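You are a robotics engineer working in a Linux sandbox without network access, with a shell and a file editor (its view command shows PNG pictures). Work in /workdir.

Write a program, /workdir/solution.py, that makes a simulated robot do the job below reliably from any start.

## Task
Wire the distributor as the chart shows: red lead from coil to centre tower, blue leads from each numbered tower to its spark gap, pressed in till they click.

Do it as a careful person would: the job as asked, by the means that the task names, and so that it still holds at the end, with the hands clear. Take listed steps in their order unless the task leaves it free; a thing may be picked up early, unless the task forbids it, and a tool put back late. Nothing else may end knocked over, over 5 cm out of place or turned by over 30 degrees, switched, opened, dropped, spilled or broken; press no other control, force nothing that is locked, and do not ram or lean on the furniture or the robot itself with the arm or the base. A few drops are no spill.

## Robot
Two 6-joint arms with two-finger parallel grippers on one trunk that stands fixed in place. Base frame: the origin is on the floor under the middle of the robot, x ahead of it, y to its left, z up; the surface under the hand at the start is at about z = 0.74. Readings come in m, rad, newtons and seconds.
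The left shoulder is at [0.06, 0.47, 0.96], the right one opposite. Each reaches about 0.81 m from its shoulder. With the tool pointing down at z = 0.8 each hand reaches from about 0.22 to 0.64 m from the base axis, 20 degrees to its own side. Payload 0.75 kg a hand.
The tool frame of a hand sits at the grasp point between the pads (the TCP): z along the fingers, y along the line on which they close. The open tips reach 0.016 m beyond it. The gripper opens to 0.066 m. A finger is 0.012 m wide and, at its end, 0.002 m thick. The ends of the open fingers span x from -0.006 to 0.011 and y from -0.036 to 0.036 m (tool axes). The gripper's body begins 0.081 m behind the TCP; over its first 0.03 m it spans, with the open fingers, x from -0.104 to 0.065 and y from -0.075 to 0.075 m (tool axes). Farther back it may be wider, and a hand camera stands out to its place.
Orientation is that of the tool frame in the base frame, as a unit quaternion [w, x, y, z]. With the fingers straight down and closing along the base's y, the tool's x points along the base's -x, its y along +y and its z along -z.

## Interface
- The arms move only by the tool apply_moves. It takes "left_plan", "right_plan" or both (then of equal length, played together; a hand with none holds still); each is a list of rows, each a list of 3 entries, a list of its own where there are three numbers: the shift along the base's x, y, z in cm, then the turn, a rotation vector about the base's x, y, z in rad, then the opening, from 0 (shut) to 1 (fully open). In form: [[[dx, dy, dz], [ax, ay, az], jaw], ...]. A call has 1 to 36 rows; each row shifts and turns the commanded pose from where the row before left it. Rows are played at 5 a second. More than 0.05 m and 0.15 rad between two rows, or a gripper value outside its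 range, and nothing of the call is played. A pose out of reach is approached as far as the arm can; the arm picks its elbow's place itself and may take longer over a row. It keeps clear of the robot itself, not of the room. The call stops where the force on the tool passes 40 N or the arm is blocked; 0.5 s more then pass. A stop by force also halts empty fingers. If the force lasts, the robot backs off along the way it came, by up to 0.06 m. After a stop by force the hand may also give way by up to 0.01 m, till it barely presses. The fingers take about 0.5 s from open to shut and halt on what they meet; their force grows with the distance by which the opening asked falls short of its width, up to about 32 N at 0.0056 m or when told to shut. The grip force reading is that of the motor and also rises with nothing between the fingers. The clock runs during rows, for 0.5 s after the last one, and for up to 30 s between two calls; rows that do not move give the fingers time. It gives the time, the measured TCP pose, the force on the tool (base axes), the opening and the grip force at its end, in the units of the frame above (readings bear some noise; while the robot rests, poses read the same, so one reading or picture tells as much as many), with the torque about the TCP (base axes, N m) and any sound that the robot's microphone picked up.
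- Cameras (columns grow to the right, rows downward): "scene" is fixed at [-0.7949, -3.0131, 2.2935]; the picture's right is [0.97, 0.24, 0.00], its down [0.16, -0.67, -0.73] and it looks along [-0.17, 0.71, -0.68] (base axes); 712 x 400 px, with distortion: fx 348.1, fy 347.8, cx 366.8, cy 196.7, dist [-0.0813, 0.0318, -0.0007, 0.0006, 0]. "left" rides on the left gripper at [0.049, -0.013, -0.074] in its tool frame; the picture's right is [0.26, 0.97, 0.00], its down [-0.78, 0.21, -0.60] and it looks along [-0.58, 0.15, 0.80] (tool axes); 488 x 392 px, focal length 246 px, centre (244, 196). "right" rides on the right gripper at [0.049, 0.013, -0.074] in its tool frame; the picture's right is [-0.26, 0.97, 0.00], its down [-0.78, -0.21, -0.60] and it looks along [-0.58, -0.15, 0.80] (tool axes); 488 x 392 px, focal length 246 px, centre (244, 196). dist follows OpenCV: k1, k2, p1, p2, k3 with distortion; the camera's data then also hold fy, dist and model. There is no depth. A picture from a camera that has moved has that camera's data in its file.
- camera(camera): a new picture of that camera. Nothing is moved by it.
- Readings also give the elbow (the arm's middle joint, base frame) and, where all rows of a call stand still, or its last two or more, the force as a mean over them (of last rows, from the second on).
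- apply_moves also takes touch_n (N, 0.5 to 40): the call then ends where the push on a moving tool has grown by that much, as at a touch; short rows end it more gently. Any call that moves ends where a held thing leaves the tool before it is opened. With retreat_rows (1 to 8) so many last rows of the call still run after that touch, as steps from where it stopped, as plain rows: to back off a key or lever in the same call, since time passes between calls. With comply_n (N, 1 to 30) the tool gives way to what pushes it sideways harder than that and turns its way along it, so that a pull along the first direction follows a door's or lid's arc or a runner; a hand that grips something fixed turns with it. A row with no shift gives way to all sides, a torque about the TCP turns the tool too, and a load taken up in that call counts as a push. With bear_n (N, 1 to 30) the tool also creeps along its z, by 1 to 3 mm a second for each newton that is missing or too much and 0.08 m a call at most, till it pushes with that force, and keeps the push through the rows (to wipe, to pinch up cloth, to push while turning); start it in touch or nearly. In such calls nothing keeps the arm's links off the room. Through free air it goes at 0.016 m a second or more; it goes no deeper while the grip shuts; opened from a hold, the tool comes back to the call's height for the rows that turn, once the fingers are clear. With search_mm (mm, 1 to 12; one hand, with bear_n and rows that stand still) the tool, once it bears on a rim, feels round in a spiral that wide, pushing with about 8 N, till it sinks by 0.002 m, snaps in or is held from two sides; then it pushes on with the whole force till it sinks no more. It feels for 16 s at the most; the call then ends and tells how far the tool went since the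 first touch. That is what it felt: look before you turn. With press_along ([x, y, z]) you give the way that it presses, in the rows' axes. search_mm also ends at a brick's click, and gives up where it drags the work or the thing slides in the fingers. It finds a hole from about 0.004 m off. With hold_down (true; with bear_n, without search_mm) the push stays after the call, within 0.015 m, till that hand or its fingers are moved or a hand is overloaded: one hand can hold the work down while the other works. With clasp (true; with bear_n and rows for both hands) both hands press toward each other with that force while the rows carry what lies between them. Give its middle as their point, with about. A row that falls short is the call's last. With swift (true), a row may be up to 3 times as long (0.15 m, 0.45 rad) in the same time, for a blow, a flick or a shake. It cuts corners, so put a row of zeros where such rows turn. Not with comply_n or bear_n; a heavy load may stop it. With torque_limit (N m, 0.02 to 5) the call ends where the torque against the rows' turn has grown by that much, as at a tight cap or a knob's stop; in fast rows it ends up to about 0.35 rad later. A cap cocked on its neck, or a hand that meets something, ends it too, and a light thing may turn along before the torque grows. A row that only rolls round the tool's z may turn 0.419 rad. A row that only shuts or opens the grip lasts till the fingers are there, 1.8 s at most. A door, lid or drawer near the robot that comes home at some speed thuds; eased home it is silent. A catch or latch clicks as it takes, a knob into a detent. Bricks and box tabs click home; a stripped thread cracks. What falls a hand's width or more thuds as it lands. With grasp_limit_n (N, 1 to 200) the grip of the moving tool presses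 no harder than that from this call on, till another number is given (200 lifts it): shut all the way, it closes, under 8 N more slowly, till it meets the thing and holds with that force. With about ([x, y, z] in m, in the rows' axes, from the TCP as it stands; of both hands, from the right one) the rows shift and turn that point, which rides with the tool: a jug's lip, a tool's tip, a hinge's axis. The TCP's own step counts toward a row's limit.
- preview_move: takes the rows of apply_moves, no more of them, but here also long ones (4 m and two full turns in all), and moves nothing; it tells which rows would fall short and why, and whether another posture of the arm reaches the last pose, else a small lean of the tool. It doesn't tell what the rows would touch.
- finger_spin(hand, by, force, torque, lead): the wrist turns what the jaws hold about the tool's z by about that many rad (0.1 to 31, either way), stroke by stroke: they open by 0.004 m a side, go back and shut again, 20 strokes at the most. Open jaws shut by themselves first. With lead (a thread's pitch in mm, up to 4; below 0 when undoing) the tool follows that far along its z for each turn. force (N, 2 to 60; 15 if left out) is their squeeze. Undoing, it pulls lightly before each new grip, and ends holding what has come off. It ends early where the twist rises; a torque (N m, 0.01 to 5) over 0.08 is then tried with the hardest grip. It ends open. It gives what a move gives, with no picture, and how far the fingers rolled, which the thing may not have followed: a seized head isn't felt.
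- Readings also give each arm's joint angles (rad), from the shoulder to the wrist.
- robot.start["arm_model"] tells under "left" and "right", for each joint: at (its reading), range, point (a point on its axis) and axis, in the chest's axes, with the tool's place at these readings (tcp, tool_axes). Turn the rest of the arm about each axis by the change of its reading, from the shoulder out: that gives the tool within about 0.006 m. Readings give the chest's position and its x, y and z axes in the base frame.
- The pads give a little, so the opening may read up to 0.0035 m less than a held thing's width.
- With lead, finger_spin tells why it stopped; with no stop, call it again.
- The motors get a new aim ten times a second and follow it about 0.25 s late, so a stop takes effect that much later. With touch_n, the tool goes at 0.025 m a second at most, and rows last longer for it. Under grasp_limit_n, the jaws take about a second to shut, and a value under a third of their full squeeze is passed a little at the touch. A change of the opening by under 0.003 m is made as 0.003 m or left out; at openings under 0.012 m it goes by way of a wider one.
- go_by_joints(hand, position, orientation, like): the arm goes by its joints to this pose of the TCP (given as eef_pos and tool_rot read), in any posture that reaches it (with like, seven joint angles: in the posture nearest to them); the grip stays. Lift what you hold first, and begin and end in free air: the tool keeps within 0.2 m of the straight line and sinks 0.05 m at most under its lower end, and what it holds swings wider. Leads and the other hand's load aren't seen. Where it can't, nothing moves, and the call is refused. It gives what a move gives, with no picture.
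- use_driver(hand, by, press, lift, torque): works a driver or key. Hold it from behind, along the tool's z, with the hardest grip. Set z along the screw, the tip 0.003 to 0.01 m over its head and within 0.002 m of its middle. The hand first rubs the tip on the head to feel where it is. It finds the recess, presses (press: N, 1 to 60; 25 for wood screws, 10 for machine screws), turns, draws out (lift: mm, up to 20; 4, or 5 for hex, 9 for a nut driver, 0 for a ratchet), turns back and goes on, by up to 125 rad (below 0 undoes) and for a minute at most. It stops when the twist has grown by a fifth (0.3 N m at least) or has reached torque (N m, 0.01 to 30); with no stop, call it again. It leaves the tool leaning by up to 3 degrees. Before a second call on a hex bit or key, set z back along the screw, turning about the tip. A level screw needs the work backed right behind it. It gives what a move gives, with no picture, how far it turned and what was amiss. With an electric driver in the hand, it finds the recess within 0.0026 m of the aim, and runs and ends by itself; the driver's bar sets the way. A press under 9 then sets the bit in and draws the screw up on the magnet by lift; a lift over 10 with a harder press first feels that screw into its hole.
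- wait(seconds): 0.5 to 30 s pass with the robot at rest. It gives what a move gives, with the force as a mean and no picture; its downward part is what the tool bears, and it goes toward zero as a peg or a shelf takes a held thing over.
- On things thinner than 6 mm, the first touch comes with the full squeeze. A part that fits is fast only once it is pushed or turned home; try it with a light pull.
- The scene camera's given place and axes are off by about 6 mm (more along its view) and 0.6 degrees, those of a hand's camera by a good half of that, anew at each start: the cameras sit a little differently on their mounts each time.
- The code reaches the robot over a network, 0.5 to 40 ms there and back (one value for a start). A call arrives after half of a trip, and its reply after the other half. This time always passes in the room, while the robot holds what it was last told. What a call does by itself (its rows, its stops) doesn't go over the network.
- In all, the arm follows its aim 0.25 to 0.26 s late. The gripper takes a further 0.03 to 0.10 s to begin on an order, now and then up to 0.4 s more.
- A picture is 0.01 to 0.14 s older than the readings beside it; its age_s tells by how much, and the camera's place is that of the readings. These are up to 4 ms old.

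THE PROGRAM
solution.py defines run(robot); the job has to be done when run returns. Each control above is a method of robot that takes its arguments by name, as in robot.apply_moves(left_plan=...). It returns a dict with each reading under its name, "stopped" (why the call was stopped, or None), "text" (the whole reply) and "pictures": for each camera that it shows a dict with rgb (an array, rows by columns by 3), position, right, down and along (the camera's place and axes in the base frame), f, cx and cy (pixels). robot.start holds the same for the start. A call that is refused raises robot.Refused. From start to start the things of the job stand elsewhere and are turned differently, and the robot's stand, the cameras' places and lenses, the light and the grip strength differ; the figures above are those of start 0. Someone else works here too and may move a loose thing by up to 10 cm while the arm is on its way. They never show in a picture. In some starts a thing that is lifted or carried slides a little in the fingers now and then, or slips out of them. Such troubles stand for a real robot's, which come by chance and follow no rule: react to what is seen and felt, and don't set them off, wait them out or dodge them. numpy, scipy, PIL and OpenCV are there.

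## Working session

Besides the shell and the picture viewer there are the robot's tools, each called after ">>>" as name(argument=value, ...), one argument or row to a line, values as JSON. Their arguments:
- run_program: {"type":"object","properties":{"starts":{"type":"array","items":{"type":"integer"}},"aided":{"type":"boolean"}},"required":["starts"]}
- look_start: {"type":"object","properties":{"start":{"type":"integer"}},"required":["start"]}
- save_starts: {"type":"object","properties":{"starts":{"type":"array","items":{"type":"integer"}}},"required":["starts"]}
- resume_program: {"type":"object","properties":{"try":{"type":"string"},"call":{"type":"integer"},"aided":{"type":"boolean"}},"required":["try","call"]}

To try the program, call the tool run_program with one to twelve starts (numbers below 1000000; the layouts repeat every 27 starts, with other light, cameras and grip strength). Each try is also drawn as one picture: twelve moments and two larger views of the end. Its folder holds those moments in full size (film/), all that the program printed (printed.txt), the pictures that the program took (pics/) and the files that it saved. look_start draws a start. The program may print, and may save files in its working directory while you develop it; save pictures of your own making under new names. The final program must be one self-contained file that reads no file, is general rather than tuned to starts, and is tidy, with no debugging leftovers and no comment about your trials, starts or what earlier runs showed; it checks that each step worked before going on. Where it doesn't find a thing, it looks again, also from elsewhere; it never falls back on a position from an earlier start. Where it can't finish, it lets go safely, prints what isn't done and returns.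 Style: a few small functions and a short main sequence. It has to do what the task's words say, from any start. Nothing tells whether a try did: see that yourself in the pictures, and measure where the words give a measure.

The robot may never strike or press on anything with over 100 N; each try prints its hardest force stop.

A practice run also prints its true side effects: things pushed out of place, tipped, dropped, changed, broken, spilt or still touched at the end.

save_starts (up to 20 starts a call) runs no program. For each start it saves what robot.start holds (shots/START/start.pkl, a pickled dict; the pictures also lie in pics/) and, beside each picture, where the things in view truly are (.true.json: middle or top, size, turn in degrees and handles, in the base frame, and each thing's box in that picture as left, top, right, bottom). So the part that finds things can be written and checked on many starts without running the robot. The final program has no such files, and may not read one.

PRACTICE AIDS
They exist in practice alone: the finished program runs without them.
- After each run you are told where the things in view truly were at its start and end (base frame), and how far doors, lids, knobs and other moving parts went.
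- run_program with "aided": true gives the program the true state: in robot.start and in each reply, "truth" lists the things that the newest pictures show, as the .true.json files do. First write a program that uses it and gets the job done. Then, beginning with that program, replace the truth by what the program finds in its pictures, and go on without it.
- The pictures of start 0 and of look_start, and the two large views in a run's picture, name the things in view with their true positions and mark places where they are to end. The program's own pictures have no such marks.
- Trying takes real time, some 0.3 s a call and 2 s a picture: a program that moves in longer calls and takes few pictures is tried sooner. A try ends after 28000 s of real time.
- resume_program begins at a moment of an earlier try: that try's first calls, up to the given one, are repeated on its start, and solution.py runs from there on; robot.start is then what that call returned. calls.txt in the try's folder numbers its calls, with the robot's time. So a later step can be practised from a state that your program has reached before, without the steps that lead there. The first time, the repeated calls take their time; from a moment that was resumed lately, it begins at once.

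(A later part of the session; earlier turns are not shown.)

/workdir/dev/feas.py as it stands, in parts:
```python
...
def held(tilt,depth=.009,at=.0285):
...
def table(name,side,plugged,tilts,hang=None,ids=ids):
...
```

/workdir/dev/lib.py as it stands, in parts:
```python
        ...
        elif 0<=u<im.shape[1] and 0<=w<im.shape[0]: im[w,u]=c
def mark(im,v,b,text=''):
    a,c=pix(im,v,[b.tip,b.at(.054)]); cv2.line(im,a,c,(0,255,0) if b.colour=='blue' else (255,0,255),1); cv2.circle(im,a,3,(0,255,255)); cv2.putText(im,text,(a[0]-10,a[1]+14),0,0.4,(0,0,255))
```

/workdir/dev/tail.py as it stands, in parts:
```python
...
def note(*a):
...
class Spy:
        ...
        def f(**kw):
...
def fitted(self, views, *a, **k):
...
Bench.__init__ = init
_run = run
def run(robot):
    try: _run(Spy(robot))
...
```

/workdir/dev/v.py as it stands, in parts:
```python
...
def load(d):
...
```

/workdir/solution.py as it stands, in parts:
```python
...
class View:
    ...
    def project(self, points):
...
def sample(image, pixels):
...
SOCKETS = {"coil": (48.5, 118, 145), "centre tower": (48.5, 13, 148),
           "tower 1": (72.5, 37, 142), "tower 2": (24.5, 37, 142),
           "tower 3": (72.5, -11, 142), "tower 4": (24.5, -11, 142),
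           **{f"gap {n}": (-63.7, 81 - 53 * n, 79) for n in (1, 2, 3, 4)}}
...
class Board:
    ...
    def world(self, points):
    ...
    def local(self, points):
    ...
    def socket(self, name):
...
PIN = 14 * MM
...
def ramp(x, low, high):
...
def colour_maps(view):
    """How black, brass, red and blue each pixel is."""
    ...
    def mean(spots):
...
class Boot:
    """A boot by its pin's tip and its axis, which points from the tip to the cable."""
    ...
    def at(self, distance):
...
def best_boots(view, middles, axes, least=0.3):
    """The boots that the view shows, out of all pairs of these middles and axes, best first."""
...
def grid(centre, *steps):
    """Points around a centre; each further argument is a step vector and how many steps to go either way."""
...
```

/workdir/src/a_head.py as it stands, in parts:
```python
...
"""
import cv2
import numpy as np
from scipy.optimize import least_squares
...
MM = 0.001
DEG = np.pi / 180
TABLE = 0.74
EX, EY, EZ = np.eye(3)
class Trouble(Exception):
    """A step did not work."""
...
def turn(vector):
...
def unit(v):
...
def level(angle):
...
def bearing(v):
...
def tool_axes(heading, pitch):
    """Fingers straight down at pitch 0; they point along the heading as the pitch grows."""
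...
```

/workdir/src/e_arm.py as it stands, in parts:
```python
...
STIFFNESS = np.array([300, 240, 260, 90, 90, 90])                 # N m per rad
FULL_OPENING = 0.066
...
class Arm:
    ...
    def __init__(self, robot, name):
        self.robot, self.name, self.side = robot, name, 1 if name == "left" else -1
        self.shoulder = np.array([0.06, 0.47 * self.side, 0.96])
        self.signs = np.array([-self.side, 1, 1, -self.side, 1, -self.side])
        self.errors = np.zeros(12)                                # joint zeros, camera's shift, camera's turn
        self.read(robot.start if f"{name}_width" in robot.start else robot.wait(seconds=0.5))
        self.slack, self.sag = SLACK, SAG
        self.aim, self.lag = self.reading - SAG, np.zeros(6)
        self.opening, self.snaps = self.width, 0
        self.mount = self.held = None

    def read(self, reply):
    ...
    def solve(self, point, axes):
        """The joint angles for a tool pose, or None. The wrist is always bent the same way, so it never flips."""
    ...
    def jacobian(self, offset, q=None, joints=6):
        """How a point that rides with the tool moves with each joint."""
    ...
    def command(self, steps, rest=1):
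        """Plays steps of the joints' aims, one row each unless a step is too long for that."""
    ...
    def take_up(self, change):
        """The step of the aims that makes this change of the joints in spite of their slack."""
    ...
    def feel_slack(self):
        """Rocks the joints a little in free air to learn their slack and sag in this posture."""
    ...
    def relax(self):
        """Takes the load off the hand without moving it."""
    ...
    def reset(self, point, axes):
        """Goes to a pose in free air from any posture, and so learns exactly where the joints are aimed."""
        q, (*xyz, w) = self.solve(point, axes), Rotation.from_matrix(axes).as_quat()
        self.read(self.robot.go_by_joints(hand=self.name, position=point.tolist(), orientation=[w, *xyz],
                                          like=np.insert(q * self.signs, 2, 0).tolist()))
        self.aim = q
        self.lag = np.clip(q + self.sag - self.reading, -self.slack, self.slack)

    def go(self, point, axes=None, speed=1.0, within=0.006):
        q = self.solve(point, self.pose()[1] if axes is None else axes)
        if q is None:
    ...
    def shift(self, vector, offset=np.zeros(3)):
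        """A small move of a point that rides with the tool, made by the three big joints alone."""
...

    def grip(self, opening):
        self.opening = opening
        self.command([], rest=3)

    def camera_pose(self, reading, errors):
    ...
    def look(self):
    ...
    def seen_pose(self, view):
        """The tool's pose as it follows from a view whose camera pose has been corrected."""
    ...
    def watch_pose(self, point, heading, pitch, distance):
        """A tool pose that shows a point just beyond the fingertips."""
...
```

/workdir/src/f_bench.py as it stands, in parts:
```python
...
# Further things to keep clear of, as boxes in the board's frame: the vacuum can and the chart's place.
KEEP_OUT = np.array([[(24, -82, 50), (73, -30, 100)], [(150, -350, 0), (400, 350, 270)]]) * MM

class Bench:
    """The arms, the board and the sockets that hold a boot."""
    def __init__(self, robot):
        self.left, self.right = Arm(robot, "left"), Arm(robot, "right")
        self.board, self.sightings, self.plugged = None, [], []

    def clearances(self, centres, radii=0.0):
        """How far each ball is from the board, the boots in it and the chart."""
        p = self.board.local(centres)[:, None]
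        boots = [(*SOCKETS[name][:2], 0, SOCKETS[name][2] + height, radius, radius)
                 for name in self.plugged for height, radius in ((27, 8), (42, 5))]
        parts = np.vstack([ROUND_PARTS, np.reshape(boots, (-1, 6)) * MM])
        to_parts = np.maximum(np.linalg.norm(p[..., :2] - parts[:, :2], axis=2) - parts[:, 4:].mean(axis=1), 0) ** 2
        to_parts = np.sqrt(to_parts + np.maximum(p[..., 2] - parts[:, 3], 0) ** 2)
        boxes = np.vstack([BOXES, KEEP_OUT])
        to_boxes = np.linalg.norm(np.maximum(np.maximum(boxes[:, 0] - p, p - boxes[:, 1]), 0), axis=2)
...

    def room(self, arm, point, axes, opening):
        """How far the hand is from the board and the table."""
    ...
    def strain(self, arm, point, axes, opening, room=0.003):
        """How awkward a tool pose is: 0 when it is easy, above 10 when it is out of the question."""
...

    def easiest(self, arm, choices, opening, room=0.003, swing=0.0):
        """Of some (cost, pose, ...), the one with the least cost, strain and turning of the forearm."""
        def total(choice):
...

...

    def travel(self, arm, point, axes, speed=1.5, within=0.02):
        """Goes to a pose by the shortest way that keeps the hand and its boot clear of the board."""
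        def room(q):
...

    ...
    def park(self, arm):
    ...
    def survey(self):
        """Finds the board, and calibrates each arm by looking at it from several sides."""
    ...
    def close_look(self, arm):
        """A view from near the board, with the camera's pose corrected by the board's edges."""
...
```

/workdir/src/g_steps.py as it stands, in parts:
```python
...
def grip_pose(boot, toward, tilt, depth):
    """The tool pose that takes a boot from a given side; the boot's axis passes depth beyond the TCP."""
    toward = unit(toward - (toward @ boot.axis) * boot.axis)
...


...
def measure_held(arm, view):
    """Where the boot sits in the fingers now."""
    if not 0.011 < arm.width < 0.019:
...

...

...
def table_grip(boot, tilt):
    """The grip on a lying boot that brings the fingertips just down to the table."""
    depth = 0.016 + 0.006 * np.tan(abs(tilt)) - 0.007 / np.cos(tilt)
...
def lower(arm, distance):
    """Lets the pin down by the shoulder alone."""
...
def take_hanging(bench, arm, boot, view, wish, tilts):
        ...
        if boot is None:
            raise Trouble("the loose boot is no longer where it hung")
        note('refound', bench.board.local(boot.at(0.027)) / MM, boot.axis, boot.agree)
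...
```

View /workdir/pics/a.png

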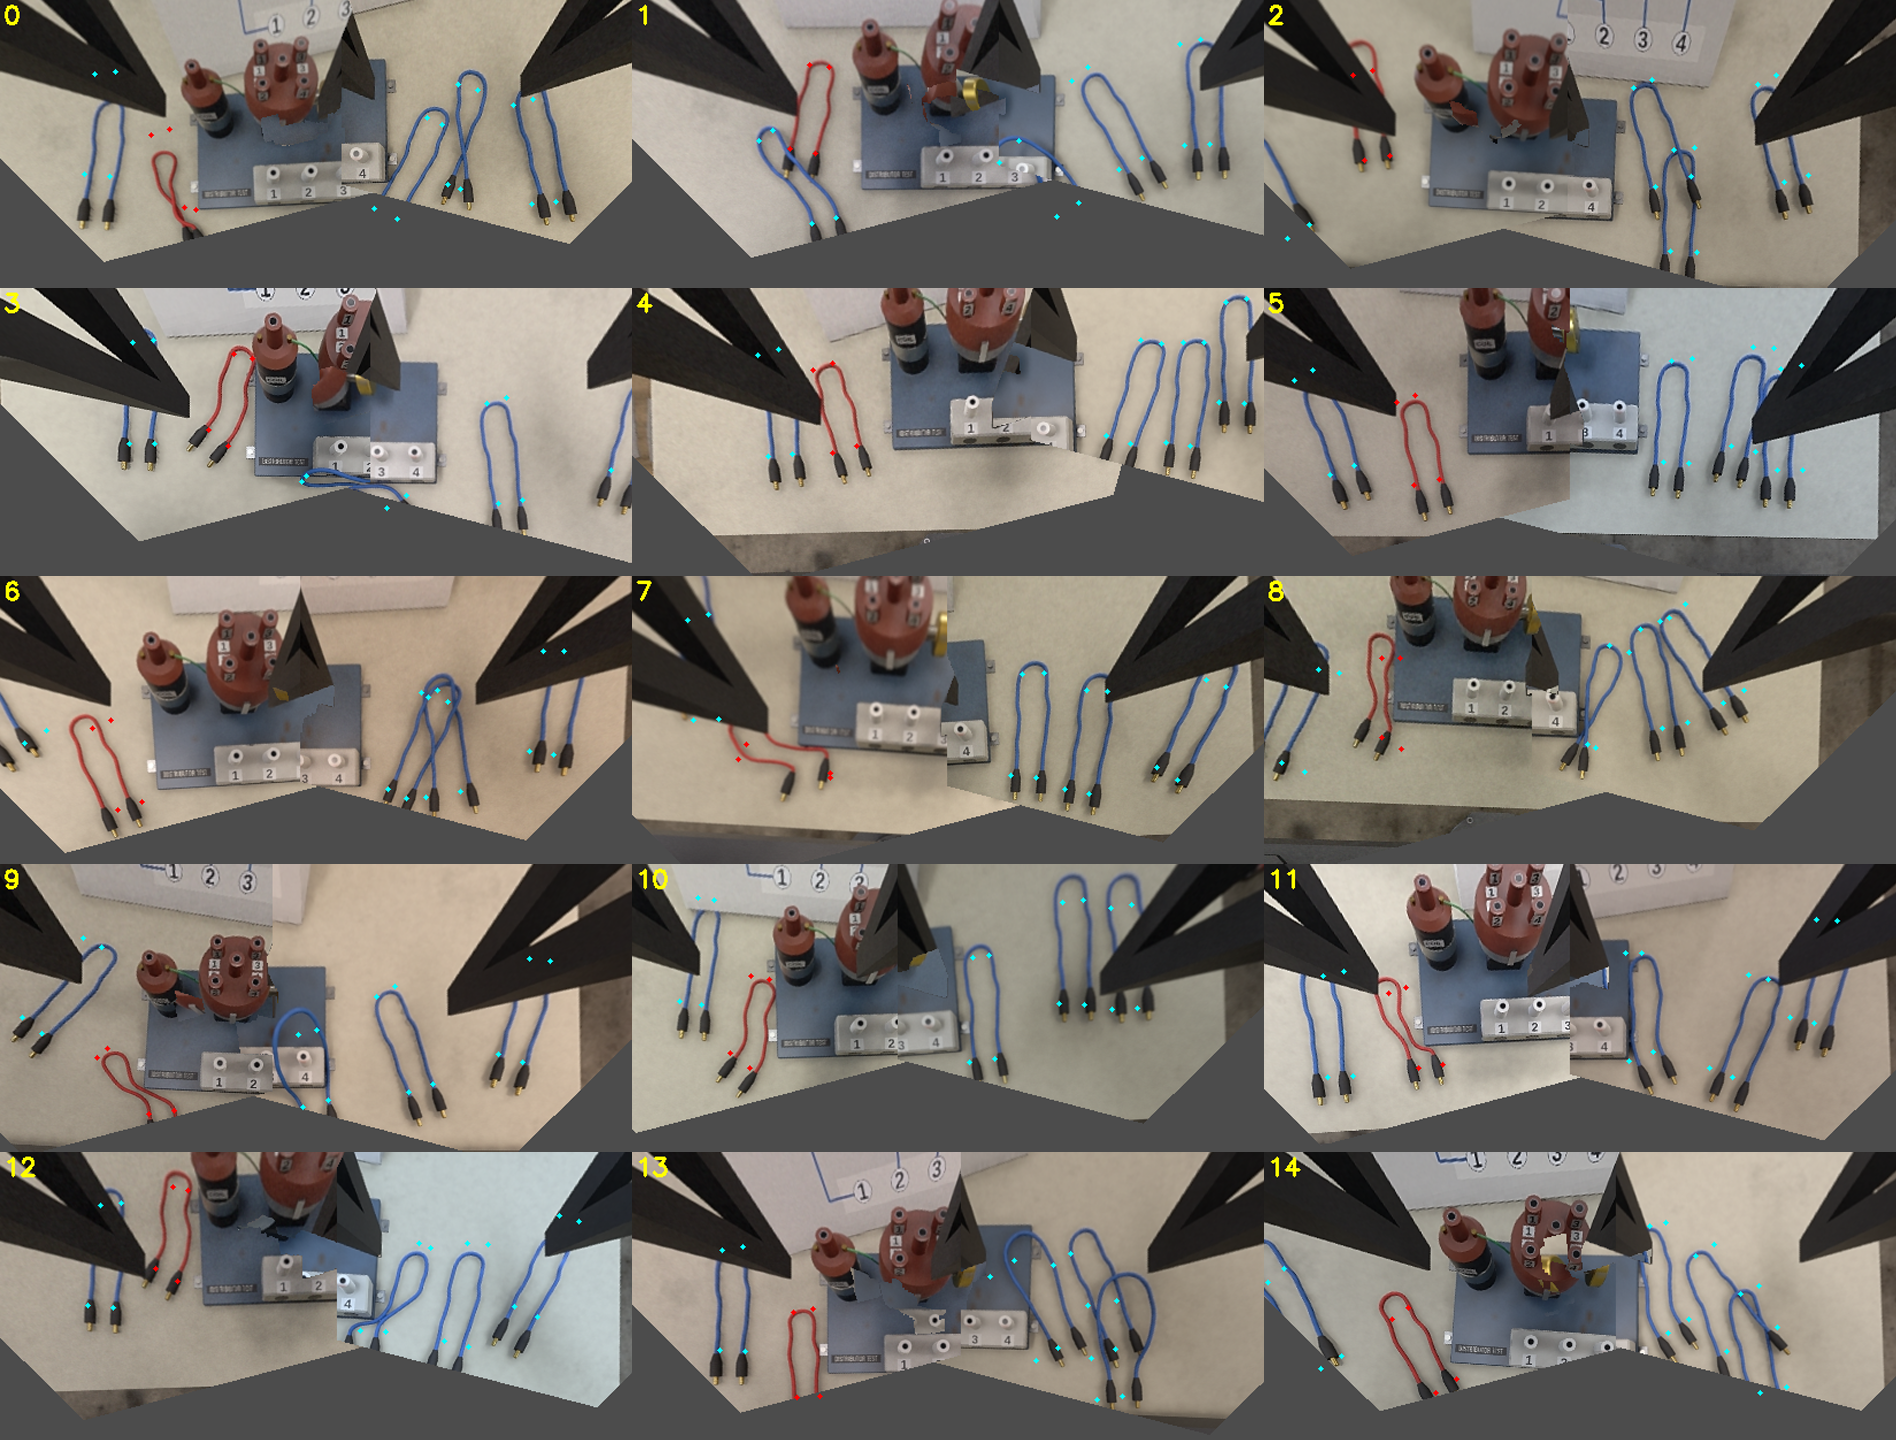

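View /workdir/pics/b.png

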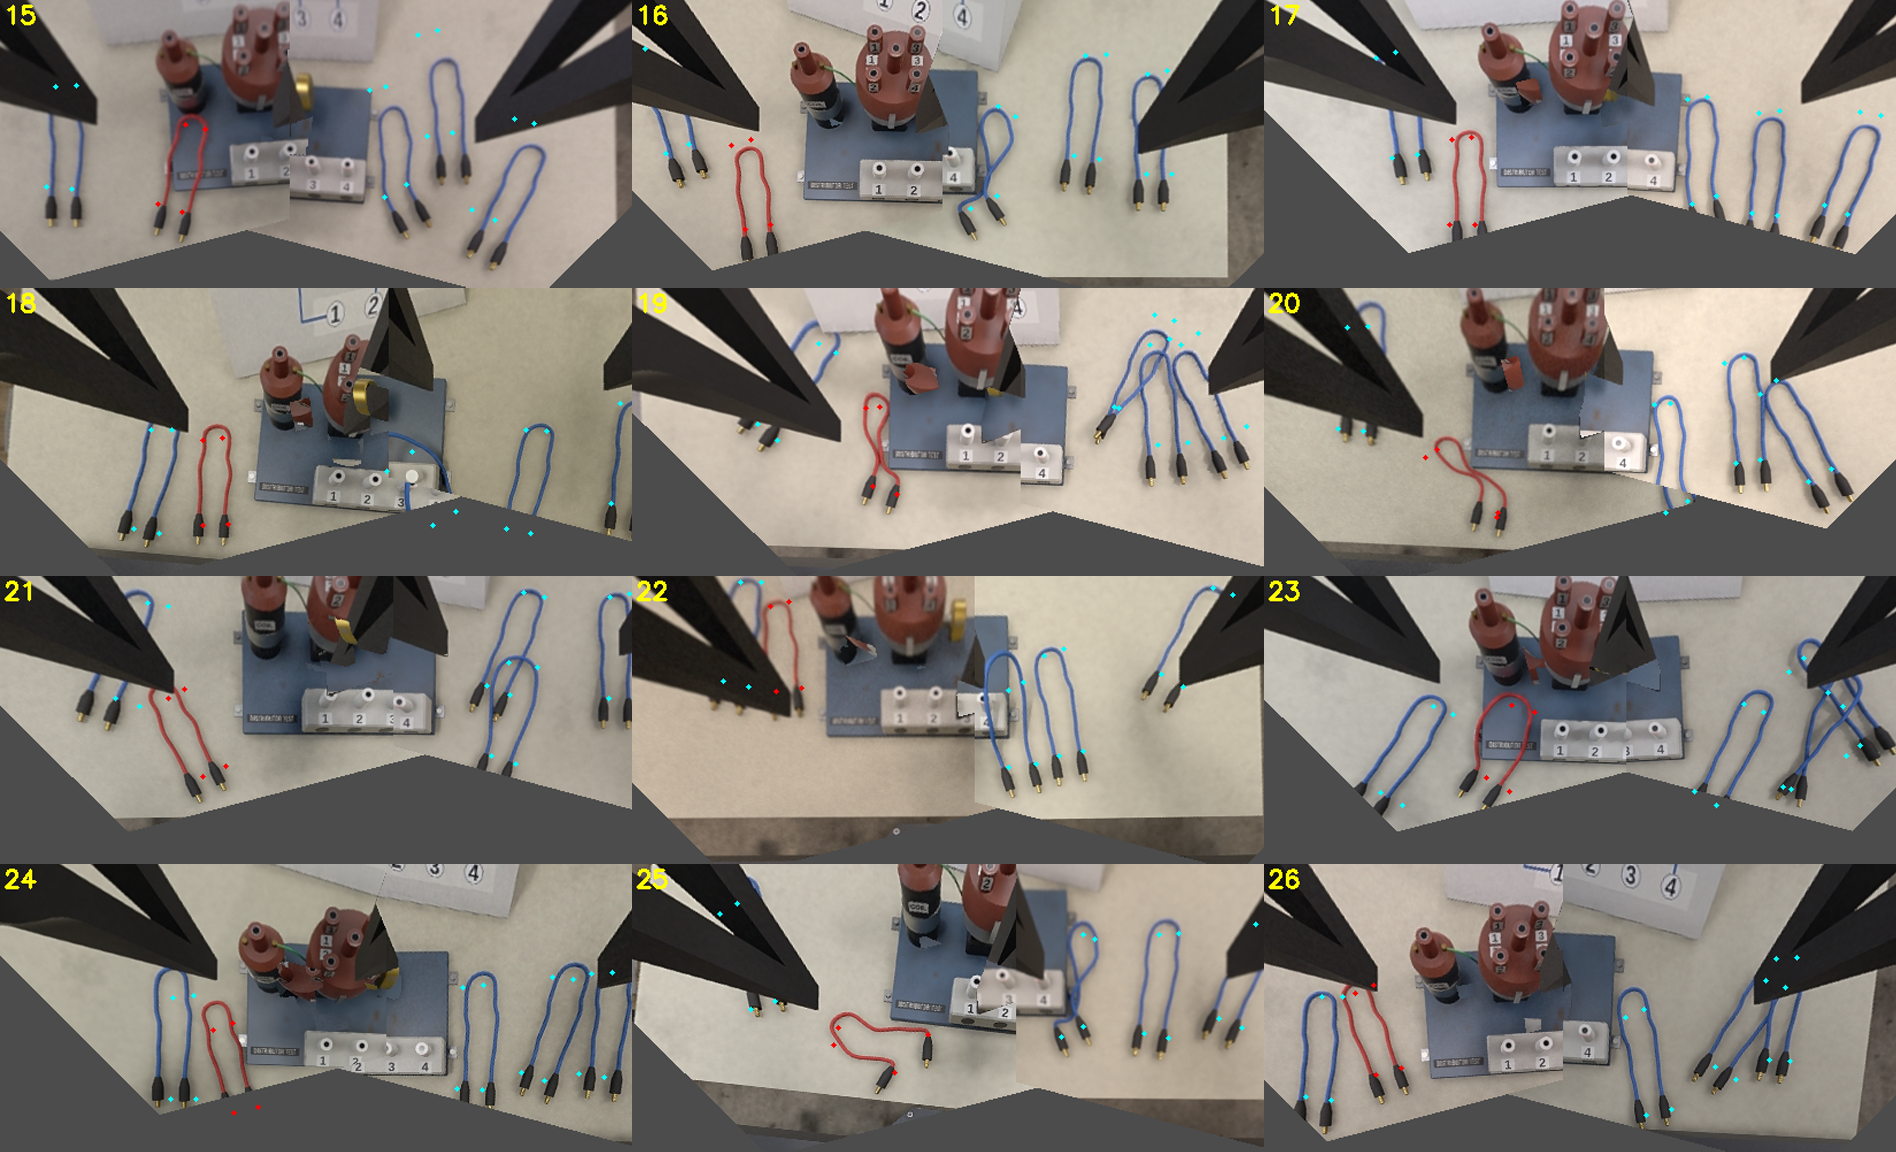

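```bash
cd /workdir && cp -r src src_old4 && rm src/g_steps.py && cat > src/g_grip.py <<'EOF'


# ---------------------------------------------------------------- holding a boot

TILT = 38 * DEG        # the fingers slant toward the pin, so that the camera sees it and the hand clears the posts
TILTS = np.array([22, 30, 38]) * DEG
GRIP_AT = 0.0285       # from the pin's tip


def grip_pose(boot, toward, tilt, depth=0.008):
    """The tool pose that takes a boot from a given side; the boot's axis passes depth beyond the TCP."""
    toward = unit(toward - (toward @ boot.axis) * boot.axis)
    z = np.cos(tilt) * toward - np.sin(tilt) * boot.axis
    x = -np.cos(tilt) * boot.axis - np.sin(tilt) * toward
    return boot.at(GRIP_AT) - depth * z, np.c_[x, np.cross(z, x), z]


def carried(boot, point, axes):
    return Boot(point + axes @ boot.tip, axes @ boot.axis, boot.colour)


def in_tool(boot, point, axes):
    return Boot((boot.tip - point) @ axes, boot.axis @ axes, boot.colour)


def carry_pose(held, tip, axis, toward):
    """The tool pose that gives the held boot this place and axis, with the hand looking toward a direction."""
    forward = unit(np.cross(EY, held.axis))
    forward *= np.sign(forward[2])
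    axes = np.c_[toward, np.cross(axis, toward), axis] @ np.c_[forward, np.cross(held.axis, forward), held.axis].T
    return tip - axes @ held.tip, axes


def upright_pose(held, tip, heading):
    return carry_pose(held, tip, EZ, level(heading))


def refind(view, boot, spread, belief, others=(), least=0.45):
    """Finds a boot again near where it is expected."""
    sight = unit(boot.at(0.027) - view.eye)
    across = unit(np.cross(boot.axis, sight))
    count = int(spread / 0.002)
    middles = grid(boot.at(0.027), (across * 0.002, count), (np.cross(sight, across) * 0.002, count), (sight * 0.008, 1))
    guesses = best_boots(view, middles, fan(boot.axis, sight, 5 * DEG, 3 + count // 4), 0.2)[:3]
    guesses = [Boot(guess.tip, guess.axis, boot.colour) for guess in guesses] + [boot]
    fits = [guess.fitted([view, *others], belief) for guess in guesses]
    best = max(fits, key=lambda fit: fit.agree - np.linalg.norm(fit.at(0.027) - boot.at(0.027)) * 5)
    if best.agree < least:
        raise Trouble("the boot is not where it was expected")
    return best


def measure_held(arm, view):
    """Where the boot sits in the fingers now."""
    if not arm.has_boot():
        raise Trouble("there is no boot between the fingers")
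    point, axes = arm.seen_pose(view)
    before = carried(arm.held, point, axes)

    def belief(boot):
        return np.r_[(boot.at(GRIP_AT) - point) @ axes[:, 1] / 0.003, (boot.tip - before.tip) / 0.003,
                     (boot.axis - before.axis) / 0.03]

    boot = refind(view, before, 0.012, belief, least=0.25)
    arm.held = in_tool(boot, point, axes)
    return boot


def shut_on(arm, boot, pose):
    """Shuts the fingers on a boot that lies between them, and checks the grip."""
    arm.grip(0)
    arm.held, arm.taken_at = in_tool(boot, *pose), arm.pose()
    arm.held.tip[1] = 0
    measure_held(arm, arm.look())
    grip = arm.held.at(GRIP_AT)
    note('held', (grip / MM).round(1), arm.held.axis, arm.width / MM)
    if grip[2] > 0.0175 or abs((grip - 0.01 * EZ) @ arm.held.axis) > 0.007:
        raise Trouble("the boot sits badly in the fingers")


# ---------------------------------------------------------------- boots that lie on the table

def lying(boot):
    return [boot.axis[2] / 0.08, (boot.at(0.027)[2] - TABLE - 0.008) / 0.006]


def clutter(view, boot):
    """How much lies across the boot or where the fingers have to go."""
    maps, across = colour_maps(view), unit(np.cross(EZ, boot.axis))
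    beside = [grid(boot.at(0.028) + 0.0145 * side * across, (boot.axis * 0.003, 4), (across * 0.002, 1)) for side in (1, -1)]
    upon = grid(boot.at(0.025), (boot.axis * 0.002, 10))
    return (sum(sample(maps, view.project(spots)[None])[0][:, [0, 2, 3]].max(axis=1).mean() for spots in beside)
            + 3 * sample(maps, view.project(upon)[None])[0][:, 2:].max(axis=1).mean())


def boots_on_table(bench, arm, x=0.22):
    """Looks over the table on this arm's side and before the board."""
    boots = []
    arm.opening = FULL_OPENING
    for offset in (0.46, 0.31, 0.14):
        y = np.clip(bench.board.origin[1] + offset * arm.side, -0.52, 0.52)
        bench.travel(arm, *bench.nearly(arm, np.array([x, y, 1.02]), tool_axes(0, 4 * DEG)), 2)
        view = arm.look()
        middles = grid(np.array([x + 0.15, y, TABLE + 0.009]), (EX * 0.003, 80), (EY * 0.003, 90))
        for guess in best_boots(view, middles, [level(a) for a in np.arange(0, 360, 10) * DEG], 0.25):
            boot = guess.fitted([view], lying, (3, 2, 2))
            if boot.agree > 0.5 and bench.clearances(boot.at(0.027)[None])[0] > 0:
                boot.clutter = clutter(view, boot)
                boots.append(boot)
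    distinct = []
    for boot in sorted(boots, key=lambda b: -b.agree):
        if all(np.linalg.norm(boot.at(0.027) - other.at(0.027)) > 0.013 for other in distinct):
            distinct.append(boot)
    return distinct


def partner_sides(boots):
    """Pairs the boots by how they lie; gives for each on which side its partner is (1 is to the left of its axis)."""
    def mismatch(pair):
        a, b = pair
        gap = b.tip - a.tip
        return abs(np.linalg.norm(gap) - 0.044) / 0.02 + abs(gap @ unit(a.axis + b.axis)) / 0.015 + np.linalg.norm(a.axis - b.axis) / 0.2

    sides = {}
    for a, b in sorted(combinations(boots, 2), key=mismatch):
        if a.colour == b.colour and a not in sides and b not in sides and np.linalg.norm(a.tip - b.tip) < 0.12:
            sides[a] = np.sign(np.cross(a.axis, b.at(0.04) - a.at(0.04))[2])
            sides[b] = np.sign(np.cross(b.axis, a.at(0.04) - b.at(0.04))[2])
    return sides


def table_grip(boot, tilt):
    """The grip on a lying boot that brings the fingertips just down to the table."""
    return grip_pose(boot, -EZ, tilt, 0.016 + 0.006 * np.tan(abs(tilt)) - 0.0075 / np.cos(tilt))


def pick_up(bench, arm, boot, tilt, others):
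    """Takes a boot from the table and lifts it; the fingers go down midway between it and its neighbours."""
    gap = min([np.linalg.norm(other.at(s) - boot.at(GRIP_AT)) for other in others if other is not boot
               for s in (0.015, 0.025, 0.035)] + [0.03])
    point, axes = table_grip(boot, tilt)
    arm.opening = 0.05
    bench.travel(arm, *bench.nearly(arm, point + 0.15 * EZ, axes), 2)
    for height, spread, arm.opening in ((0.07, 0.016, 0.05), (0.025, 0.008, max(gap - 0.002, 0.021))):
        arm.go(point + height * EZ, axes, 1, 0.004)
        boot = refind(arm.look(), boot, spread, lying)
        point, axes = table_grip(boot, tilt)
    arm.go(point + 0.012 * EZ, axes, 0.5, 0.0015)
    arm.shift(point - arm.pose()[0])
    shut_on(arm, boot, (point, axes))
    arm.go(point + 0.05 * EZ, axes, 0.6, 0.02)
    bench.travel(arm, *bench.easiest(arm, [(abs(x - min(point[0], 0.33)) * 20, (np.array([x, point[1], 0.96]), axes))
                                           for x in np.arange(0.2, 0.5, 0.02)])[1], 1.2)


def put_down(bench, arm):
    """Lays the held lead out straight on the freest part of the table on this arm's side."""
    def crowding(tip):
        mine = grid(tip + 0.03 * EX, (EX * 0.03, 1), (EY * 0.044, 1))
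        gaps = [np.linalg.norm(mine - boot.at(s), axis=1).min() for boot in bench.lying for s in np.arange(0, 0.25, 0.02)]
        return -min(gaps + [0.05]) * 100 + abs(tip[0] - 0.26) * 10 + abs(tip[1] - bench.board.origin[1])

    tips = [np.array([x, y, TABLE + 0.011]) for x in (0.22, 0.26, 0.3, 0.34) for y in np.arange(0, 0.53, 0.02) * arm.side
            if (y - bench.board.origin[1]) * arm.side > 0.23]
    point, axes = bench.easiest(arm, [(crowding(tip), carry_pose(arm.held, tip, EX, -EZ)) for tip in tips])[1]
    bench.travel(arm, *bench.nearly(arm, point + [0.05, 0, 0.2], axes))
    arm.go(*bench.nearly(arm, point + [0.05, 0, 0.06], axes), 1, 0.02)
    arm.go(point, axes, 0.7, 0.005)
    arm.release(0.03)
    arm.go(*bench.nearly(arm, point + 0.12 * EZ, axes), 1, 0.03)


# ---------------------------------------------------------------- boots that hang or lean anywhere

def look_at(bench, arm, point, heading, pitch, distance):
    """A view of a point near the board, from about this side."""
    arm.opening = FULL_OPENING
    bench.travel(arm, *bench.easiest(arm, [
        ((abs(veer) + abs(lean)) * 3, arm.watch_pose(point, heading + veer, pitch + lean, distance))
        for veer in np.arange(-4, 5) * 0.15 for lean in np.arange(-3, 3) * 0.15], 0.02, 0.3)[1])
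    return bench.close_look(arm)


def loose_boot_in(bench, view, centre, radius, colour):
    """The loose boot near a point that the view shows best, or None. Those known to lie on the table don't count."""
    ahead = level(bearing(centre - view.eye))
    sight, across = unit(centre - view.eye), np.cross(EZ, ahead)
    count = int(radius / 0.0035)
    middles = grid(centre, (sight * 0.02, count // 5), (across * 0.0035, count), (np.cross(sight, across) * 0.0035, count))
    middles = middles[(np.linalg.norm(middles - centre, axis=1) < radius) & (middles[:, 2] > TABLE)]
    middles = middles[bench.clearances(middles) > 0.003]
    normal = unit(ahead + sight)
    guesses = best_boots(view, middles, fan(unit(np.cross(normal, across)), normal, 10 * DEG, 18), 0.25)
    guesses = [guess for guess in guesses if all(
        np.linalg.norm(view.project(guess.at(0.02)) - view.project(boot.at(0.02))) > 9 for boot in bench.lying)]
    fits = [(guess.fitted([view], lambda boot: [boot.axis @ normal / 0.25]), guess.score) for guess in guesses[:5]]
    note('loose', [((bench.board.local(b.at(.027)) / MM).round(), b.axis.round(2), b.colour, b.agree, s) for b, s in fits])
    fits = [(fit.agree + 0.3 * score - 0.3 * (fit.colour != colour) - np.linalg.norm(fit.at(0.027) - centre), fit)
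            for fit, score in fits if fit.agree > 0.45 and bench.clearances(fit.at(0.027)[None])[0] > 0]
    merit, boot = max(fits, key=lambda fit: fit[0], default=(0, None))
    return Boot(boot.tip, boot.axis, colour) if merit > 0.55 else None


def find_loose(bench, arm, centre, radius, colour, wish):
    """Looks for a loose boot near a point, from one side after the other; gives it and the views that show it."""
    for veer, pitch in ((0, 48), (45, 48), (-45, 48), (0, 15), (80, 40), (-80, 40)):
        heading = wish + veer * DEG
        first = look_at(bench, arm, centre, heading, pitch * DEG, 0.11 + radius)
        boot = loose_boot_in(bench, first, centre, radius, colour)
        if boot is not None:
            return boot, [first]
    raise Trouble("no loose boot can be made out")


def loose_grip(bench, arm, boot, wish, tilts):
    """The side from which, and the slant with which, a loose boot is best taken."""
    choices = []
    for toward in fan(unit(np.cross(boot.axis, level(wish + np.pi / 2))), boot.axis, 6 * DEG, 30):
        for tilt, cost in tilts.items():
            point, axes = grip_pose(boot, toward, tilt)
            if arm.solve(point, axes) is not None and axes[2, 2] < 0.1:
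                way_in = bench.room(arm, point - 0.025 * axes[:, 2], axes, 0.028)
                choices.append((cost + 2.5 * np.linalg.norm(toward - level(wish)) + 5 * ramp(way_in, 0.005, -0.002),
                                (point, axes), toward, tilt))
    if not choices:
        raise Trouble("the loose boot is out of reach")
    _, pose, toward, tilt = bench.easiest(arm, choices, 0.008, 0.4, 0.028)
    note('take', bearing(toward) / DEG, toward[2], tilt / DEG, bench.room(arm, *pose, .028) / MM)
    return toward, tilt


def take_loose(bench, arm, boot, views, wish, tilts):
    """Closes in on a loose boot by sight and takes it."""
    toward, tilt = loose_grip(bench, arm, boot, wish, tilts)
    for distance, spread, arm.opening in ((0.085, 0.03, 0.06), (0.055, 0.016, 0.04), (0.028, 0.01, 0.028)):
        point, axes = grip_pose(boot, toward, tilt)
        bench.travel(arm, *bench.nearly(arm, point - distance * axes[:, 2], axes), 1.2, 0.12 * distance)
        view, before = bench.close_look(arm), boot
        fits = []
        for others in (views[-2:], []):
            with suppress(Trouble):
                fits.append((refind(view, boot, spread, lambda b: (b.axis - before.axis) / (0.3 if others else 0.1), others), others))
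        if not fits:
            raise Trouble("the loose boot is no longer where it hung")
        boot, others = max(fits, key=lambda fit: fit[0].agree + 0.12 * bool(fit[1]))
        note('refound', (bench.board.local(boot.at(0.027)) / MM).round(), boot.axis.round(2), [f[0].agree for f in fits])
        views = [*others, view]
        if distance > 0.08:
            toward, tilt = loose_grip(bench, arm, boot, wish, tilts)
    point, axes = grip_pose(boot, toward, tilt)
    if bench.room(arm, point, axes, 0.024) < -0.002:
        raise Trouble("there is no room for the fingers at the loose boot")
    arm.go(*bench.nearly(arm, point + arm.pose()[0] - arm.seen_pose(view)[0], axes, 0.02), 0.5, 0.0025)
    shut_on(arm, boot, (point, axes))
EOF
cat > src/h_plug.py <<'EOF'


# ---------------------------------------------------------------- plugging a boot in

def best_heading(bench, arm, held, name, wish):
    """The heading from which the hand best reaches a socket, and how awkward that is."""
    top = bench.board.socket(name)

    def cost(heading):
        return (max(bench.strain(arm, *upright_pose(held, top + z * EZ, heading), 0.022) for z in (-PIN, 0.008, 0.02))
                + abs(heading - wish) / (20 * DEG))

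    heading = min(wish + np.arange(-50, 51, 5) * DEG, key=cost)
    return heading, cost(heading)


def tilt_costs(bench, arm, name, wish):
    """How awkward a socket is to reach for each slant of the grip."""
    upright = Boot(np.zeros(3), EZ)
    return {tilt: best_heading(bench, arm, in_tool(upright, *grip_pose(upright, EX, tilt, 0.01)), name, wish)[1]
            + (TILT - tilt) / (10 * DEG) for tilt in TILTS}


def pin_offset(bench, arm, name):
    """From the socket's mouth to the pin's tip, and the turn that would set the boot upright."""
    view = bench.close_look(arm)
    boot = measure_held(arm, view)
    if view.agree < 25:
        raise Trouble(f"the {name} can't be made out")
    note('  off', ((boot.tip - bench.board.socket(name)) / MM).round(1), (boot.axis[:2] / DEG).round(1), int(view.agree), boot.agree)
    return boot.tip - bench.board.socket(name), np.cross(boot.axis, EZ)


def hover(bench, arm, name):
    """Brings the pin just above the socket's mouth, with the boot upright; gives its height."""
    for attempt in range(6):
        offset, spin = pin_offset(bench, arm, name)
        swing = arm.jacobian(arm.held.tip)[:, 1]
        miss = offset - 0.004 * swing / swing[2]
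        if np.linalg.norm(spin) > 1.2 * DEG and attempt < 2:
            arm.lean(spin, arm.held.tip)
        elif attempt == 5 or np.hypot(*miss[:2]) < 1.2 * MM and abs(miss[2]) < 2.5 * MM:
            return offset[2]
        else:
            arm.shift(-miss * (1 if attempt < 2 else 0.7), arm.held.tip)


def enter(bench, arm, name):
    """Sets the pin lightly on the socket and slides it, by sight, till it has dropped into the hole."""
    for _ in range(3):
        arm.lower(hover(bench, arm, name) + 0.007, arm.held.tip)
        note('lowered')
        for _ in range(7):
            offset, spin = pin_offset(bench, arm, name)
            aside = np.hypot(*offset[:2])
            if offset[2] < -2.5 * MM and aside < 2.5 * MM:
                return spin
            if aside > 7 * MM:
                break
            arm.shift(np.r_[-offset[:2], -0.0015 - max(offset[2], 0)], arm.held.tip)
        arm.relax()
        arm.shift((0.005 - min(offset[2], 0)) * EZ, arm.held.tip)
    raise Trouble(f"the pin did not find the {name}")


def press(arm):
    """Pushes straight down, ever harder and giving way to the sides, till just after the boot has snapped in."""
    start, snaps, forces = arm.q, arm.snaps, []
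    with suppress(Trouble):
        for _ in range(20):
            last = arm.snaps > snaps
            step = arm.jacobian(arm.held.tip).T @ np.r_[0.5 * arm.force[:2], np.clip(arm.force[2] - 36, -4, 0)] / STIFFNESS
            step[3:] += 0.3 * (start - arm.q)[3:]
            arm.command([step / 2] * 2)
            forces.append(f'{arm.force[2]:.0f}/{np.hypot(*arm.force[:2]):.0f}' + '*' * (arm.snaps > snaps))
            if last:
                break
    arm.relax()
    note('  press', *forces)


def push_home(bench, arm, name, spin):
    """Presses till the boot has been heard to snap in and is seen to sit deep."""
    snaps = arm.snaps
    for _ in range(3):
        if np.linalg.norm(spin) > 1.2 * DEG:
            arm.lean(spin, arm.held.tip)
        press(arm)
        offset, spin = pin_offset(bench, arm, name)
        if arm.snaps > snaps and offset[2] < -11 * MM:
            return
    raise Trouble(f"the boot did not snap into the {name}")


def withdraw(bench, arm, way_out, distance):
    """Draws the empty hand back against a heading; where a lead has hooked it, it gives way and slips out sideways."""
    start, axes = arm.pose()
    point = start - 0.02 * level(bearing(axes[:, 2] - axes[:, 0])) + 0.007 * EZ
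    ahead, aside = level(way_out), level(way_out + np.pi / 2)
    for _ in range(14):
        arm.go(*bench.nearly(arm, point, axes), 1, 1)
        if np.linalg.norm(arm.force) > 11:
            note('hooked', arm.force)
            point = point + 0.02 * ahead - 0.025 * np.sign(arm.force @ aside) * aside
        elif np.linalg.norm(point - start) < distance:
            point = point - 0.03 * ahead + 0.006 * EZ
        else:
            return
    raise Trouble("a lead has hooked the hand")


def plug(bench, arm, name, heading):
    """Plugs the held boot into a socket and lets go of it."""
    top = bench.board.socket(name)
    bench.travel(arm, *bench.nearly(arm, *upright_pose(arm.held, top + 0.028 * EZ, heading)), 1, 0.01)
    arm.feel_slack()
    measure_held(arm, bench.close_look(arm))
    heading, cost = best_heading(bench, arm, arm.held, name, heading)
    note('heading', heading / DEG, cost)
    arm.go(*upright_pose(arm.held, top + 0.009 * EZ, heading), 0.6, 0.005)
    push_home(bench, arm, name, enter(bench, arm, name))
    bench.plugged.append(name)
    arm.release(0.024)
    return heading
EOF
cat > src/i_main.py <<'EOF'


# ---------------------------------------------------------------- one lead

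# A lead is stiff: while one boot is held upright, the other hangs beside it, to the left (1) or the right (-1).
# For either case a route names the first socket and the headings (degrees from the board's x) at that socket, at
# the loose boot, at the second socket and on the way out, so that the hand stays clear of the leads already in.
Route = namedtuple("Route", "first at_first at_loose second at_second way_out")
Lead = namedtuple("Lead", "hand colour side routes")
LEADS = [
    Lead("left", "red", -1, {-1: Route("coil", -80, -15, "centre tower", -25, -15),
                             1: Route("coil", 0, -45, "centre tower", -25, -15)}),
    Lead("left", "blue", 1, {1: Route("gap 1", -20, -50, "tower 1", -38, -65),
                             -1: Route("gap 1", -80, -45, "tower 1", -38, -65)}),
    Lead("right", "blue", 1, {1: Route("tower 2", 70, 60, "gap 2", 40, 55),
                              -1: Route("gap 2", 75, 95, "tower 2", 65, 110)}),
    Lead("right", "blue", -1, {-1: Route("gap 3", 75, 95, "tower 3", 70, 95),
                               1: Route("gap 3", 85, 50, "tower 3", 70, 95)}),
    Lead("right", "blue", -1, {-1: Route("gap 4", 20, 55, "tower 4", 90, 115),
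                               1: Route("gap 4", 85, 50, "tower 4", 90, 115)}),
]


def choose_boot(bench, arm, lead, boots):
    """The lying boot, and the slant of the grip, that suit this lead best. A steep grip only serves to move a lead."""
    route, sides = lead.routes[lead.side], partner_sides(boots)
    tilts = {**tilt_costs(bench, arm, route.first, bench.heading(route.at_first)), 0: 9, -20 * DEG: 10}
    choices = []
    for boot in boots:
        away = (boot.tip[1] - bench.board.origin[1]) * arm.side
        cost = (3 * (sides.get(boot) != lead.side) + 6 * boot.clutter + 4 * (1 - boot.agree) + 8 * boot.tip[0] + 10 * abs(away)
                + 20 * (away < 0.12 and arm is bench.left and lead.colour == "blue")
                + 4 * sum(np.linalg.norm(boot.tip - tip) < 0.015 for tip in bench.tried))
        choices += [(cost + extra, table_grip(boot, tilt), boot, tilt) for tilt, extra in tilts.items()]
    note([(b.colour, b.at(.027)[:2], round(bearing(b.axis) / DEG), b.agree, b.clutter, int(sides.get(b, 0))) for b in boots])
    return bench.easiest(arm, choices, 0.004, 0, 0.028)[2:]


def fetch(bench, arm, lead):
    """Takes a lead by one boot, from the table or from where it has fallen on the board."""
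    for x in (0.22, 0.22, 0.36, 0.22):
        bench.lying = boots_on_table(bench, arm, x)
        boots = [boot for boot in bench.lying if boot.colour == lead.colour]
        due = sum(2 for other in LEADS[LEADS.index(lead):] if (other.hand, other.colour) == (lead.hand, lead.colour))
        if len(boots) < due - 1 and (bench.dropped or not boots):
            with suppress(Trouble):
                wish = bench.heading(-50 * arm.side)
                boot, views = find_loose(bench, arm, bench.board.world(np.array([-0.03, 0.05 * arm.side, 0.05])), 0.19, lead.colour, wish)
                take_loose(bench, arm, boot, views, wish, dict.fromkeys(TILTS, 0))
                arm.go(*bench.nearly(arm, np.r_[arm.pose()[0][:2], 1.02], arm.pose()[1]), 1, 0.03)
                put_down(bench, arm)
                continue
        if boots and arm.held is None:
            boot, tilt = choose_boot(bench, arm, lead, boots)
            note('chosen', boot.at(.027), tilt / DEG)
            bench.tried.append(boot.tip)
            bench.lying = [other for other in bench.lying if other is not boot]
            pick_up(bench, arm, boot, tilt, bench.lying)
            if tilt > 0:
                return
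            put_down(bench, arm)
    raise Trouble(f"no {lead.colour} lead can be taken")


def loose_side(bench, arm, lead):
    """Stands the held boot upright beside the board and sees on which side the lead's other leg hangs."""
    wish, y, views = bench.heading(lead.routes[lead.side].at_first), bench.board.origin[1] + 0.28 * arm.side, []
    point, axes = bench.easiest(arm, [
        (abs(heading - wish) + 10 * abs(z - 0.95) + 10 * abs(x - 0.42), upright_pose(arm.held, np.array([x, y, z]), heading))
        for x in (0.38, 0.42, 0.46) for z in (0.92, 0.95, 1.0) for heading in np.arange(-10, 81, 10) * -DEG * arm.side], 0.03, 0.3)[1]
    for veer in (0.2 * arm.side, 0):
        bench.travel(arm, *bench.nearly(arm, point, turn(EZ * veer) @ axes))
        views.append(arm.look())
    both = np.minimum(*[colour_maps(view)[..., 2 if lead.colour == "red" else 3] for view in views])
    boot, left = measure_held(arm, views[1]), unit(np.cross(EZ, axes[:, 2]))

    def cable(side):
        middles = grid(boot.at(0.016) + side * 0.06 * left, (left * 0.001, 42))
        lines = np.vstack([middles[:, None] + np.arange(-4, 5)[:, None] * 0.002 * axis for axis in fan(EZ, np.cross(left, EZ), 0.15, 4)])
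        on, *flanks = (sample(both, views[1].project(lines + k * left)).mean(axis=1) for k in (0, 0.009, -0.009))
        return (on - np.maximum(*flanks)).max()

    note('side', cable(1), cable(-1))
    return -lead.side if cable(-lead.side) > max(cable(lead.side), 0.4) else lead.side


def first_end(bench, arm, lead):
    """Fetches the lead and plugs one boot in; gives the route taken and the direction in which the other boot hangs."""
    fetch(bench, arm, lead)
    side = loose_side(bench, arm, lead)
    route = lead.routes[side]
    heading, _ = best_heading(bench, arm, arm.held, route.first, bench.heading(route.at_first))
    above = bench.board.socket(route.first) + 0.06 * EZ
    bench.travel(arm, *bench.easiest(arm, [(3 * abs(veer) - 10 * back, upright_pose(arm.held, above - back * level(heading + veer), heading + veer))
                                           for back in (0.04, 0.08, 0.12) for veer in np.arange(-6, 7) * 0.1], 0.02, 0.3)[1])
    heading = plug(bench, arm, route.first, heading)
    return route, heading + side * np.pi / 2


def second_end(bench, arm, lead, route, direction):
    """Takes the boot that hangs loose and plugs it in."""
    wish, at_second = bench.heading(route.at_loose), bench.heading(route.at_second)
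    expected = bench.board.socket(route.first) + 0.04 * level(direction) - 0.03 * EZ
    boot, views = find_loose(bench, arm, expected, 0.1, lead.colour, wish)
    take_loose(bench, arm, boot, views, wish, tilt_costs(bench, arm, route.second, at_second))
    plug(bench, arm, route.second, best_heading(bench, arm, arm.held, route.second, at_second)[0])


def back_out(bench, arm, tethered):
    """After a mishap: puts a boot that is still held back, frees the hand and parks it."""
    with suppress(Trouble):
        arm.relax()
        if arm.held is not None and arm.has_boot():
            point, axes = arm.pose()
            if np.linalg.norm(point - arm.taken_at[0]) > 0.015:
                arm.go(*bench.nearly(arm, point + 0.035 * EZ, axes), 0.5, 1)
                bench.travel(arm, *arm.taken_at) if tethered else put_down(bench, arm)
        elif arm.held is not None:
            bench.dropped = True
    with suppress(Trouble):
        arm.release(max(arm.opening, 0.026))
        point, axes = arm.pose()
        arm.go(*bench.nearly(arm, point - 0.03 * axes[:, 2], axes), 0.7, 1)
        withdraw(bench, arm, bearing(bench.board.origin - arm.pose()[0]) / 2 - arm.side * 0.7, 0.1)
    with suppress(Trouble):
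        bench.park(arm)


def wire(bench, lead):
    """Plugs in both ends of a lead, starting again from what is found after each mishap."""
    arm, route = getattr(bench, lead.hand), None
    for _ in range(8):
        try:
            if route is None:
                mark(bench, lead)
                route, direction = first_end(bench, arm, lead)
                withdraw(bench, arm, bearing(arm.pose()[1][:, 2]), 0.07)
            if route.second not in bench.plugged:
                mark(bench, lead, route, direction)
                second_end(bench, arm, lead, route, direction)
                withdraw(bench, arm, bench.heading(route.way_out), 0.08 if "gap" in route.second else 0.16)
            return bench.park(arm)
        except Trouble as trouble:
            print(f"{trouble}; trying again")
            oops()
            back_out(bench, arm, route is not None)
    raise Trouble("too many mishaps")


def run(robot):
    bench = Bench(robot)
    try:
        bench.survey()
        for lead in LEADS:
            wire(bench, lead)
    except Trouble as trouble:
        print(f"Stopped: {trouble}")
    empty = [name for name in SOCKETS if name not in bench.plugged]
    print(f"Not wired: {', '.join(empty)}" if empty else "All five leads are in.")
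EOF
python - <<'EOF'
p='src/a_head.py'; s=open(p).read()
s=s.replace('import cv2\n','from collections import namedtuple\nfrom contextlib import suppress\nfrom itertools import combinations\n\nimport cv2\n')
s+='''

def fan(axis, about, step, count):
    """A direction, turned about another by so many steps either way."""
    return [turn(unit(about) * step * k) @ axis for k in range(-count, count + 1)]
'''
open(p,'w').write(s)
p='src/e_arm.py'; s=open(p).read()
s=s.replace('''    def grip(self, opening):
        self.opening = opening
        self.command([], rest=3)
''','''    def lower(self, distance, offset):
        """Lets a point that rides with the tool down by the shoulder alone."""
        change = np.zeros(6)
        change[1] = -distance / self.jacobian(offset)[2, 1]
        step = self.take_up(change)
        step[[0, 2]] = -self.lag[[0, 2]]
        self.lag[[0, 2]] = 0
        self.command([step - change] + [change / 3] * 3)

    def grip(self, opening):
        self.opening = opening
        self.command([], rest=3)

    def release(self, opening):
        self.held = None
        self.grip(opening)

    def has_boot(self):
        return 0.011 < self.width < 0.019
''')
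s=s.replace("self.mount = self.held = None","self.mount = self.held = self.taken_at = None")
s=s.replace('''        self.read(self.robot.go_by_joints(hand=self.name, position=point.tolist(), orientation=[w, *xyz],
                                          like=np.insert(q * self.signs, 2, 0).tolist()))
        self.aim = q
''','''        try:
            self.read(self.robot.go_by_joints(hand=self.name, position=point.tolist(), orientation=[w, *xyz],
                                              like=np.insert(q * self.signs, 2, 0).tolist()))
        except self.robot.Refused as refusal:
            raise Trouble(f"the {self.name} arm can't go to its rest: {refusal}")
        self.aim = q
''')
open(p,'w').write(s)
p='src/f_bench.py'; s=open(p).read()
s=s.replace('''        self.board, self.sightings, self.plugged = None, [], []
''','''        self.board, self.sightings, self.plugged = None, [], []
        self.lying, self.tried, self.dropped = [], [], False

    def heading(self, degrees):
        return self.board.yaw + degrees * DEG
''')
a=s.index("    def easiest"); b=s.index("    def travel")
s=s[:a]+'''    def easiest(self, arm, choices, room=0.003, swing=0.0, opening=None):
        """Of some (cost, pose, ...), the one with the least cost, strain and turning of the forearm."""
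        def total(choice):
            q = arm.solve(*choice[1])
            if q is None:
                return np.inf
            return choice[0] + self.strain(arm, *choice[1], opening or max(arm.opening, arm.width), room) + swing * abs(q - arm.q)[3]

        return min(choices, key=total)

    def nearly(self, arm, point, axes, step=0.07):
        """A pose, leaned a little where that suits the wrist better."""
        return self.easiest(arm, [((abs(lean) + abs(veer)) / step, (point, turn(EZ * veer) @ turn(axes[:, 1] * lean) @ axes))
                                  for lean in np.arange(-3, 4) * step for veer in np.arange(-3, 4) * step], 0.002, 1.0)[1]

'''+s[b:]
s=s.replace('''        p = self.board.local(centres)[:, None]
''','''        p = self.board.local(centres)[:, None].astype(np.float32)
''')
s=s.replace("[(150, -350, 0), (400, 350, 270)]","[(150, -350, 0), (400, 350, 80)], [(185, -350, 0), (400, 350, 270)]")
open(p,'w').write(s)
p='dev/tail.py'; s=open(p).read()
s=s.replace("_run = run\n",'''STATES = {}
def mark(bench, lead, *rest):
    arm = getattr(bench, lead.hand); note('=====', LEADS.index(lead), rest[0].second if rest else 'first', arm.reply['time'])
    keep = lambda o, skip: {k: v for k, v in o.__dict__.items() if k not in skip}
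    STATES[CALLS[0]] = dict(lead=LEADS.index(lead), rest=(tuple(rest[0]), rest[1]) if rest else None, board=(*bench.board.origin[:2], bench.board.yaw), plugged=list(bench.plugged),
        lying=[(b.tip, b.axis, b.colour) for b in bench.lying], arms={n: pickle.loads(pickle.dumps(keep(getattr(bench, n), ('robot', 'reply', 'held')))) for n in ('left', 'right')})
    pickle.dump(STATES, open('states.pkl', 'wb'))
def oops():
    tb = traceback.extract_tb(sys.exc_info()[2]); note('OOPS', str(sys.exc_info()[1])[:110], '/'.join(f.name for f in tb[1:]))
def resumed(robot):
    import base64
    st = pickle.loads(base64.b64decode(RESUME)); bench = Bench(robot); bench.board = Board(*st['board']); bench.plugged = st['plugged']; bench.lying = [Boot(*b) for b in st['lying']]
    for n, d in st['arms'].items(): getattr(bench, n).__dict__.update(d)
    for i, lead in enumerate(LEADS[st['lead']:st['lead'] + COUNT]):
        wire(bench, lead, *((Route(*st['rest'][0]), st['rest'][1]) if i == 0 and st['rest'] else ()))
    print(bench.plugged)
_run = resumed if 'RESUME' in globals() else run
''')
open(p,'w').write(s)
p='src/i_main.py'; s=open(p).read()
s=s.replace("def wire(bench, lead):","def wire(bench, lead, route=None, direction=None):").replace("arm, route = getattr(bench, lead.hand), None","arm = getattr(bench, lead.hand)")
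open(p,'w').write(s)
p='dev/lib.py'; s=open(p).read()
s=s.replace("def mark(im","note=lambda *a:None\ndef mark(im"); open(p,'w').write(s)
EOF
cat > mk.sh <<'EOF'
#!/bin/bash
# mk.sh [RUN call count]
cd /workdir && cat src/[a-y]_*.py > solution.py
if [ -n "$1" ]; then python -c "
import pickle,base64,sys
print('RESUME = %r\nCOUNT = ${3:-5}' % base64.b64encode(pickle.dumps(pickle.load(open('runs/$1/states.pkl','rb'))[$2])))" >> solution.py; fi
cat dev/tail.py >> solution.py && python -m py_compile solution.py && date
EOF
./mk.sh; python -m pyflakes solution.py 2>&1 | head
```

```text
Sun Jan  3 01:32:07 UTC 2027
python3.13: No module named pyflakes
```

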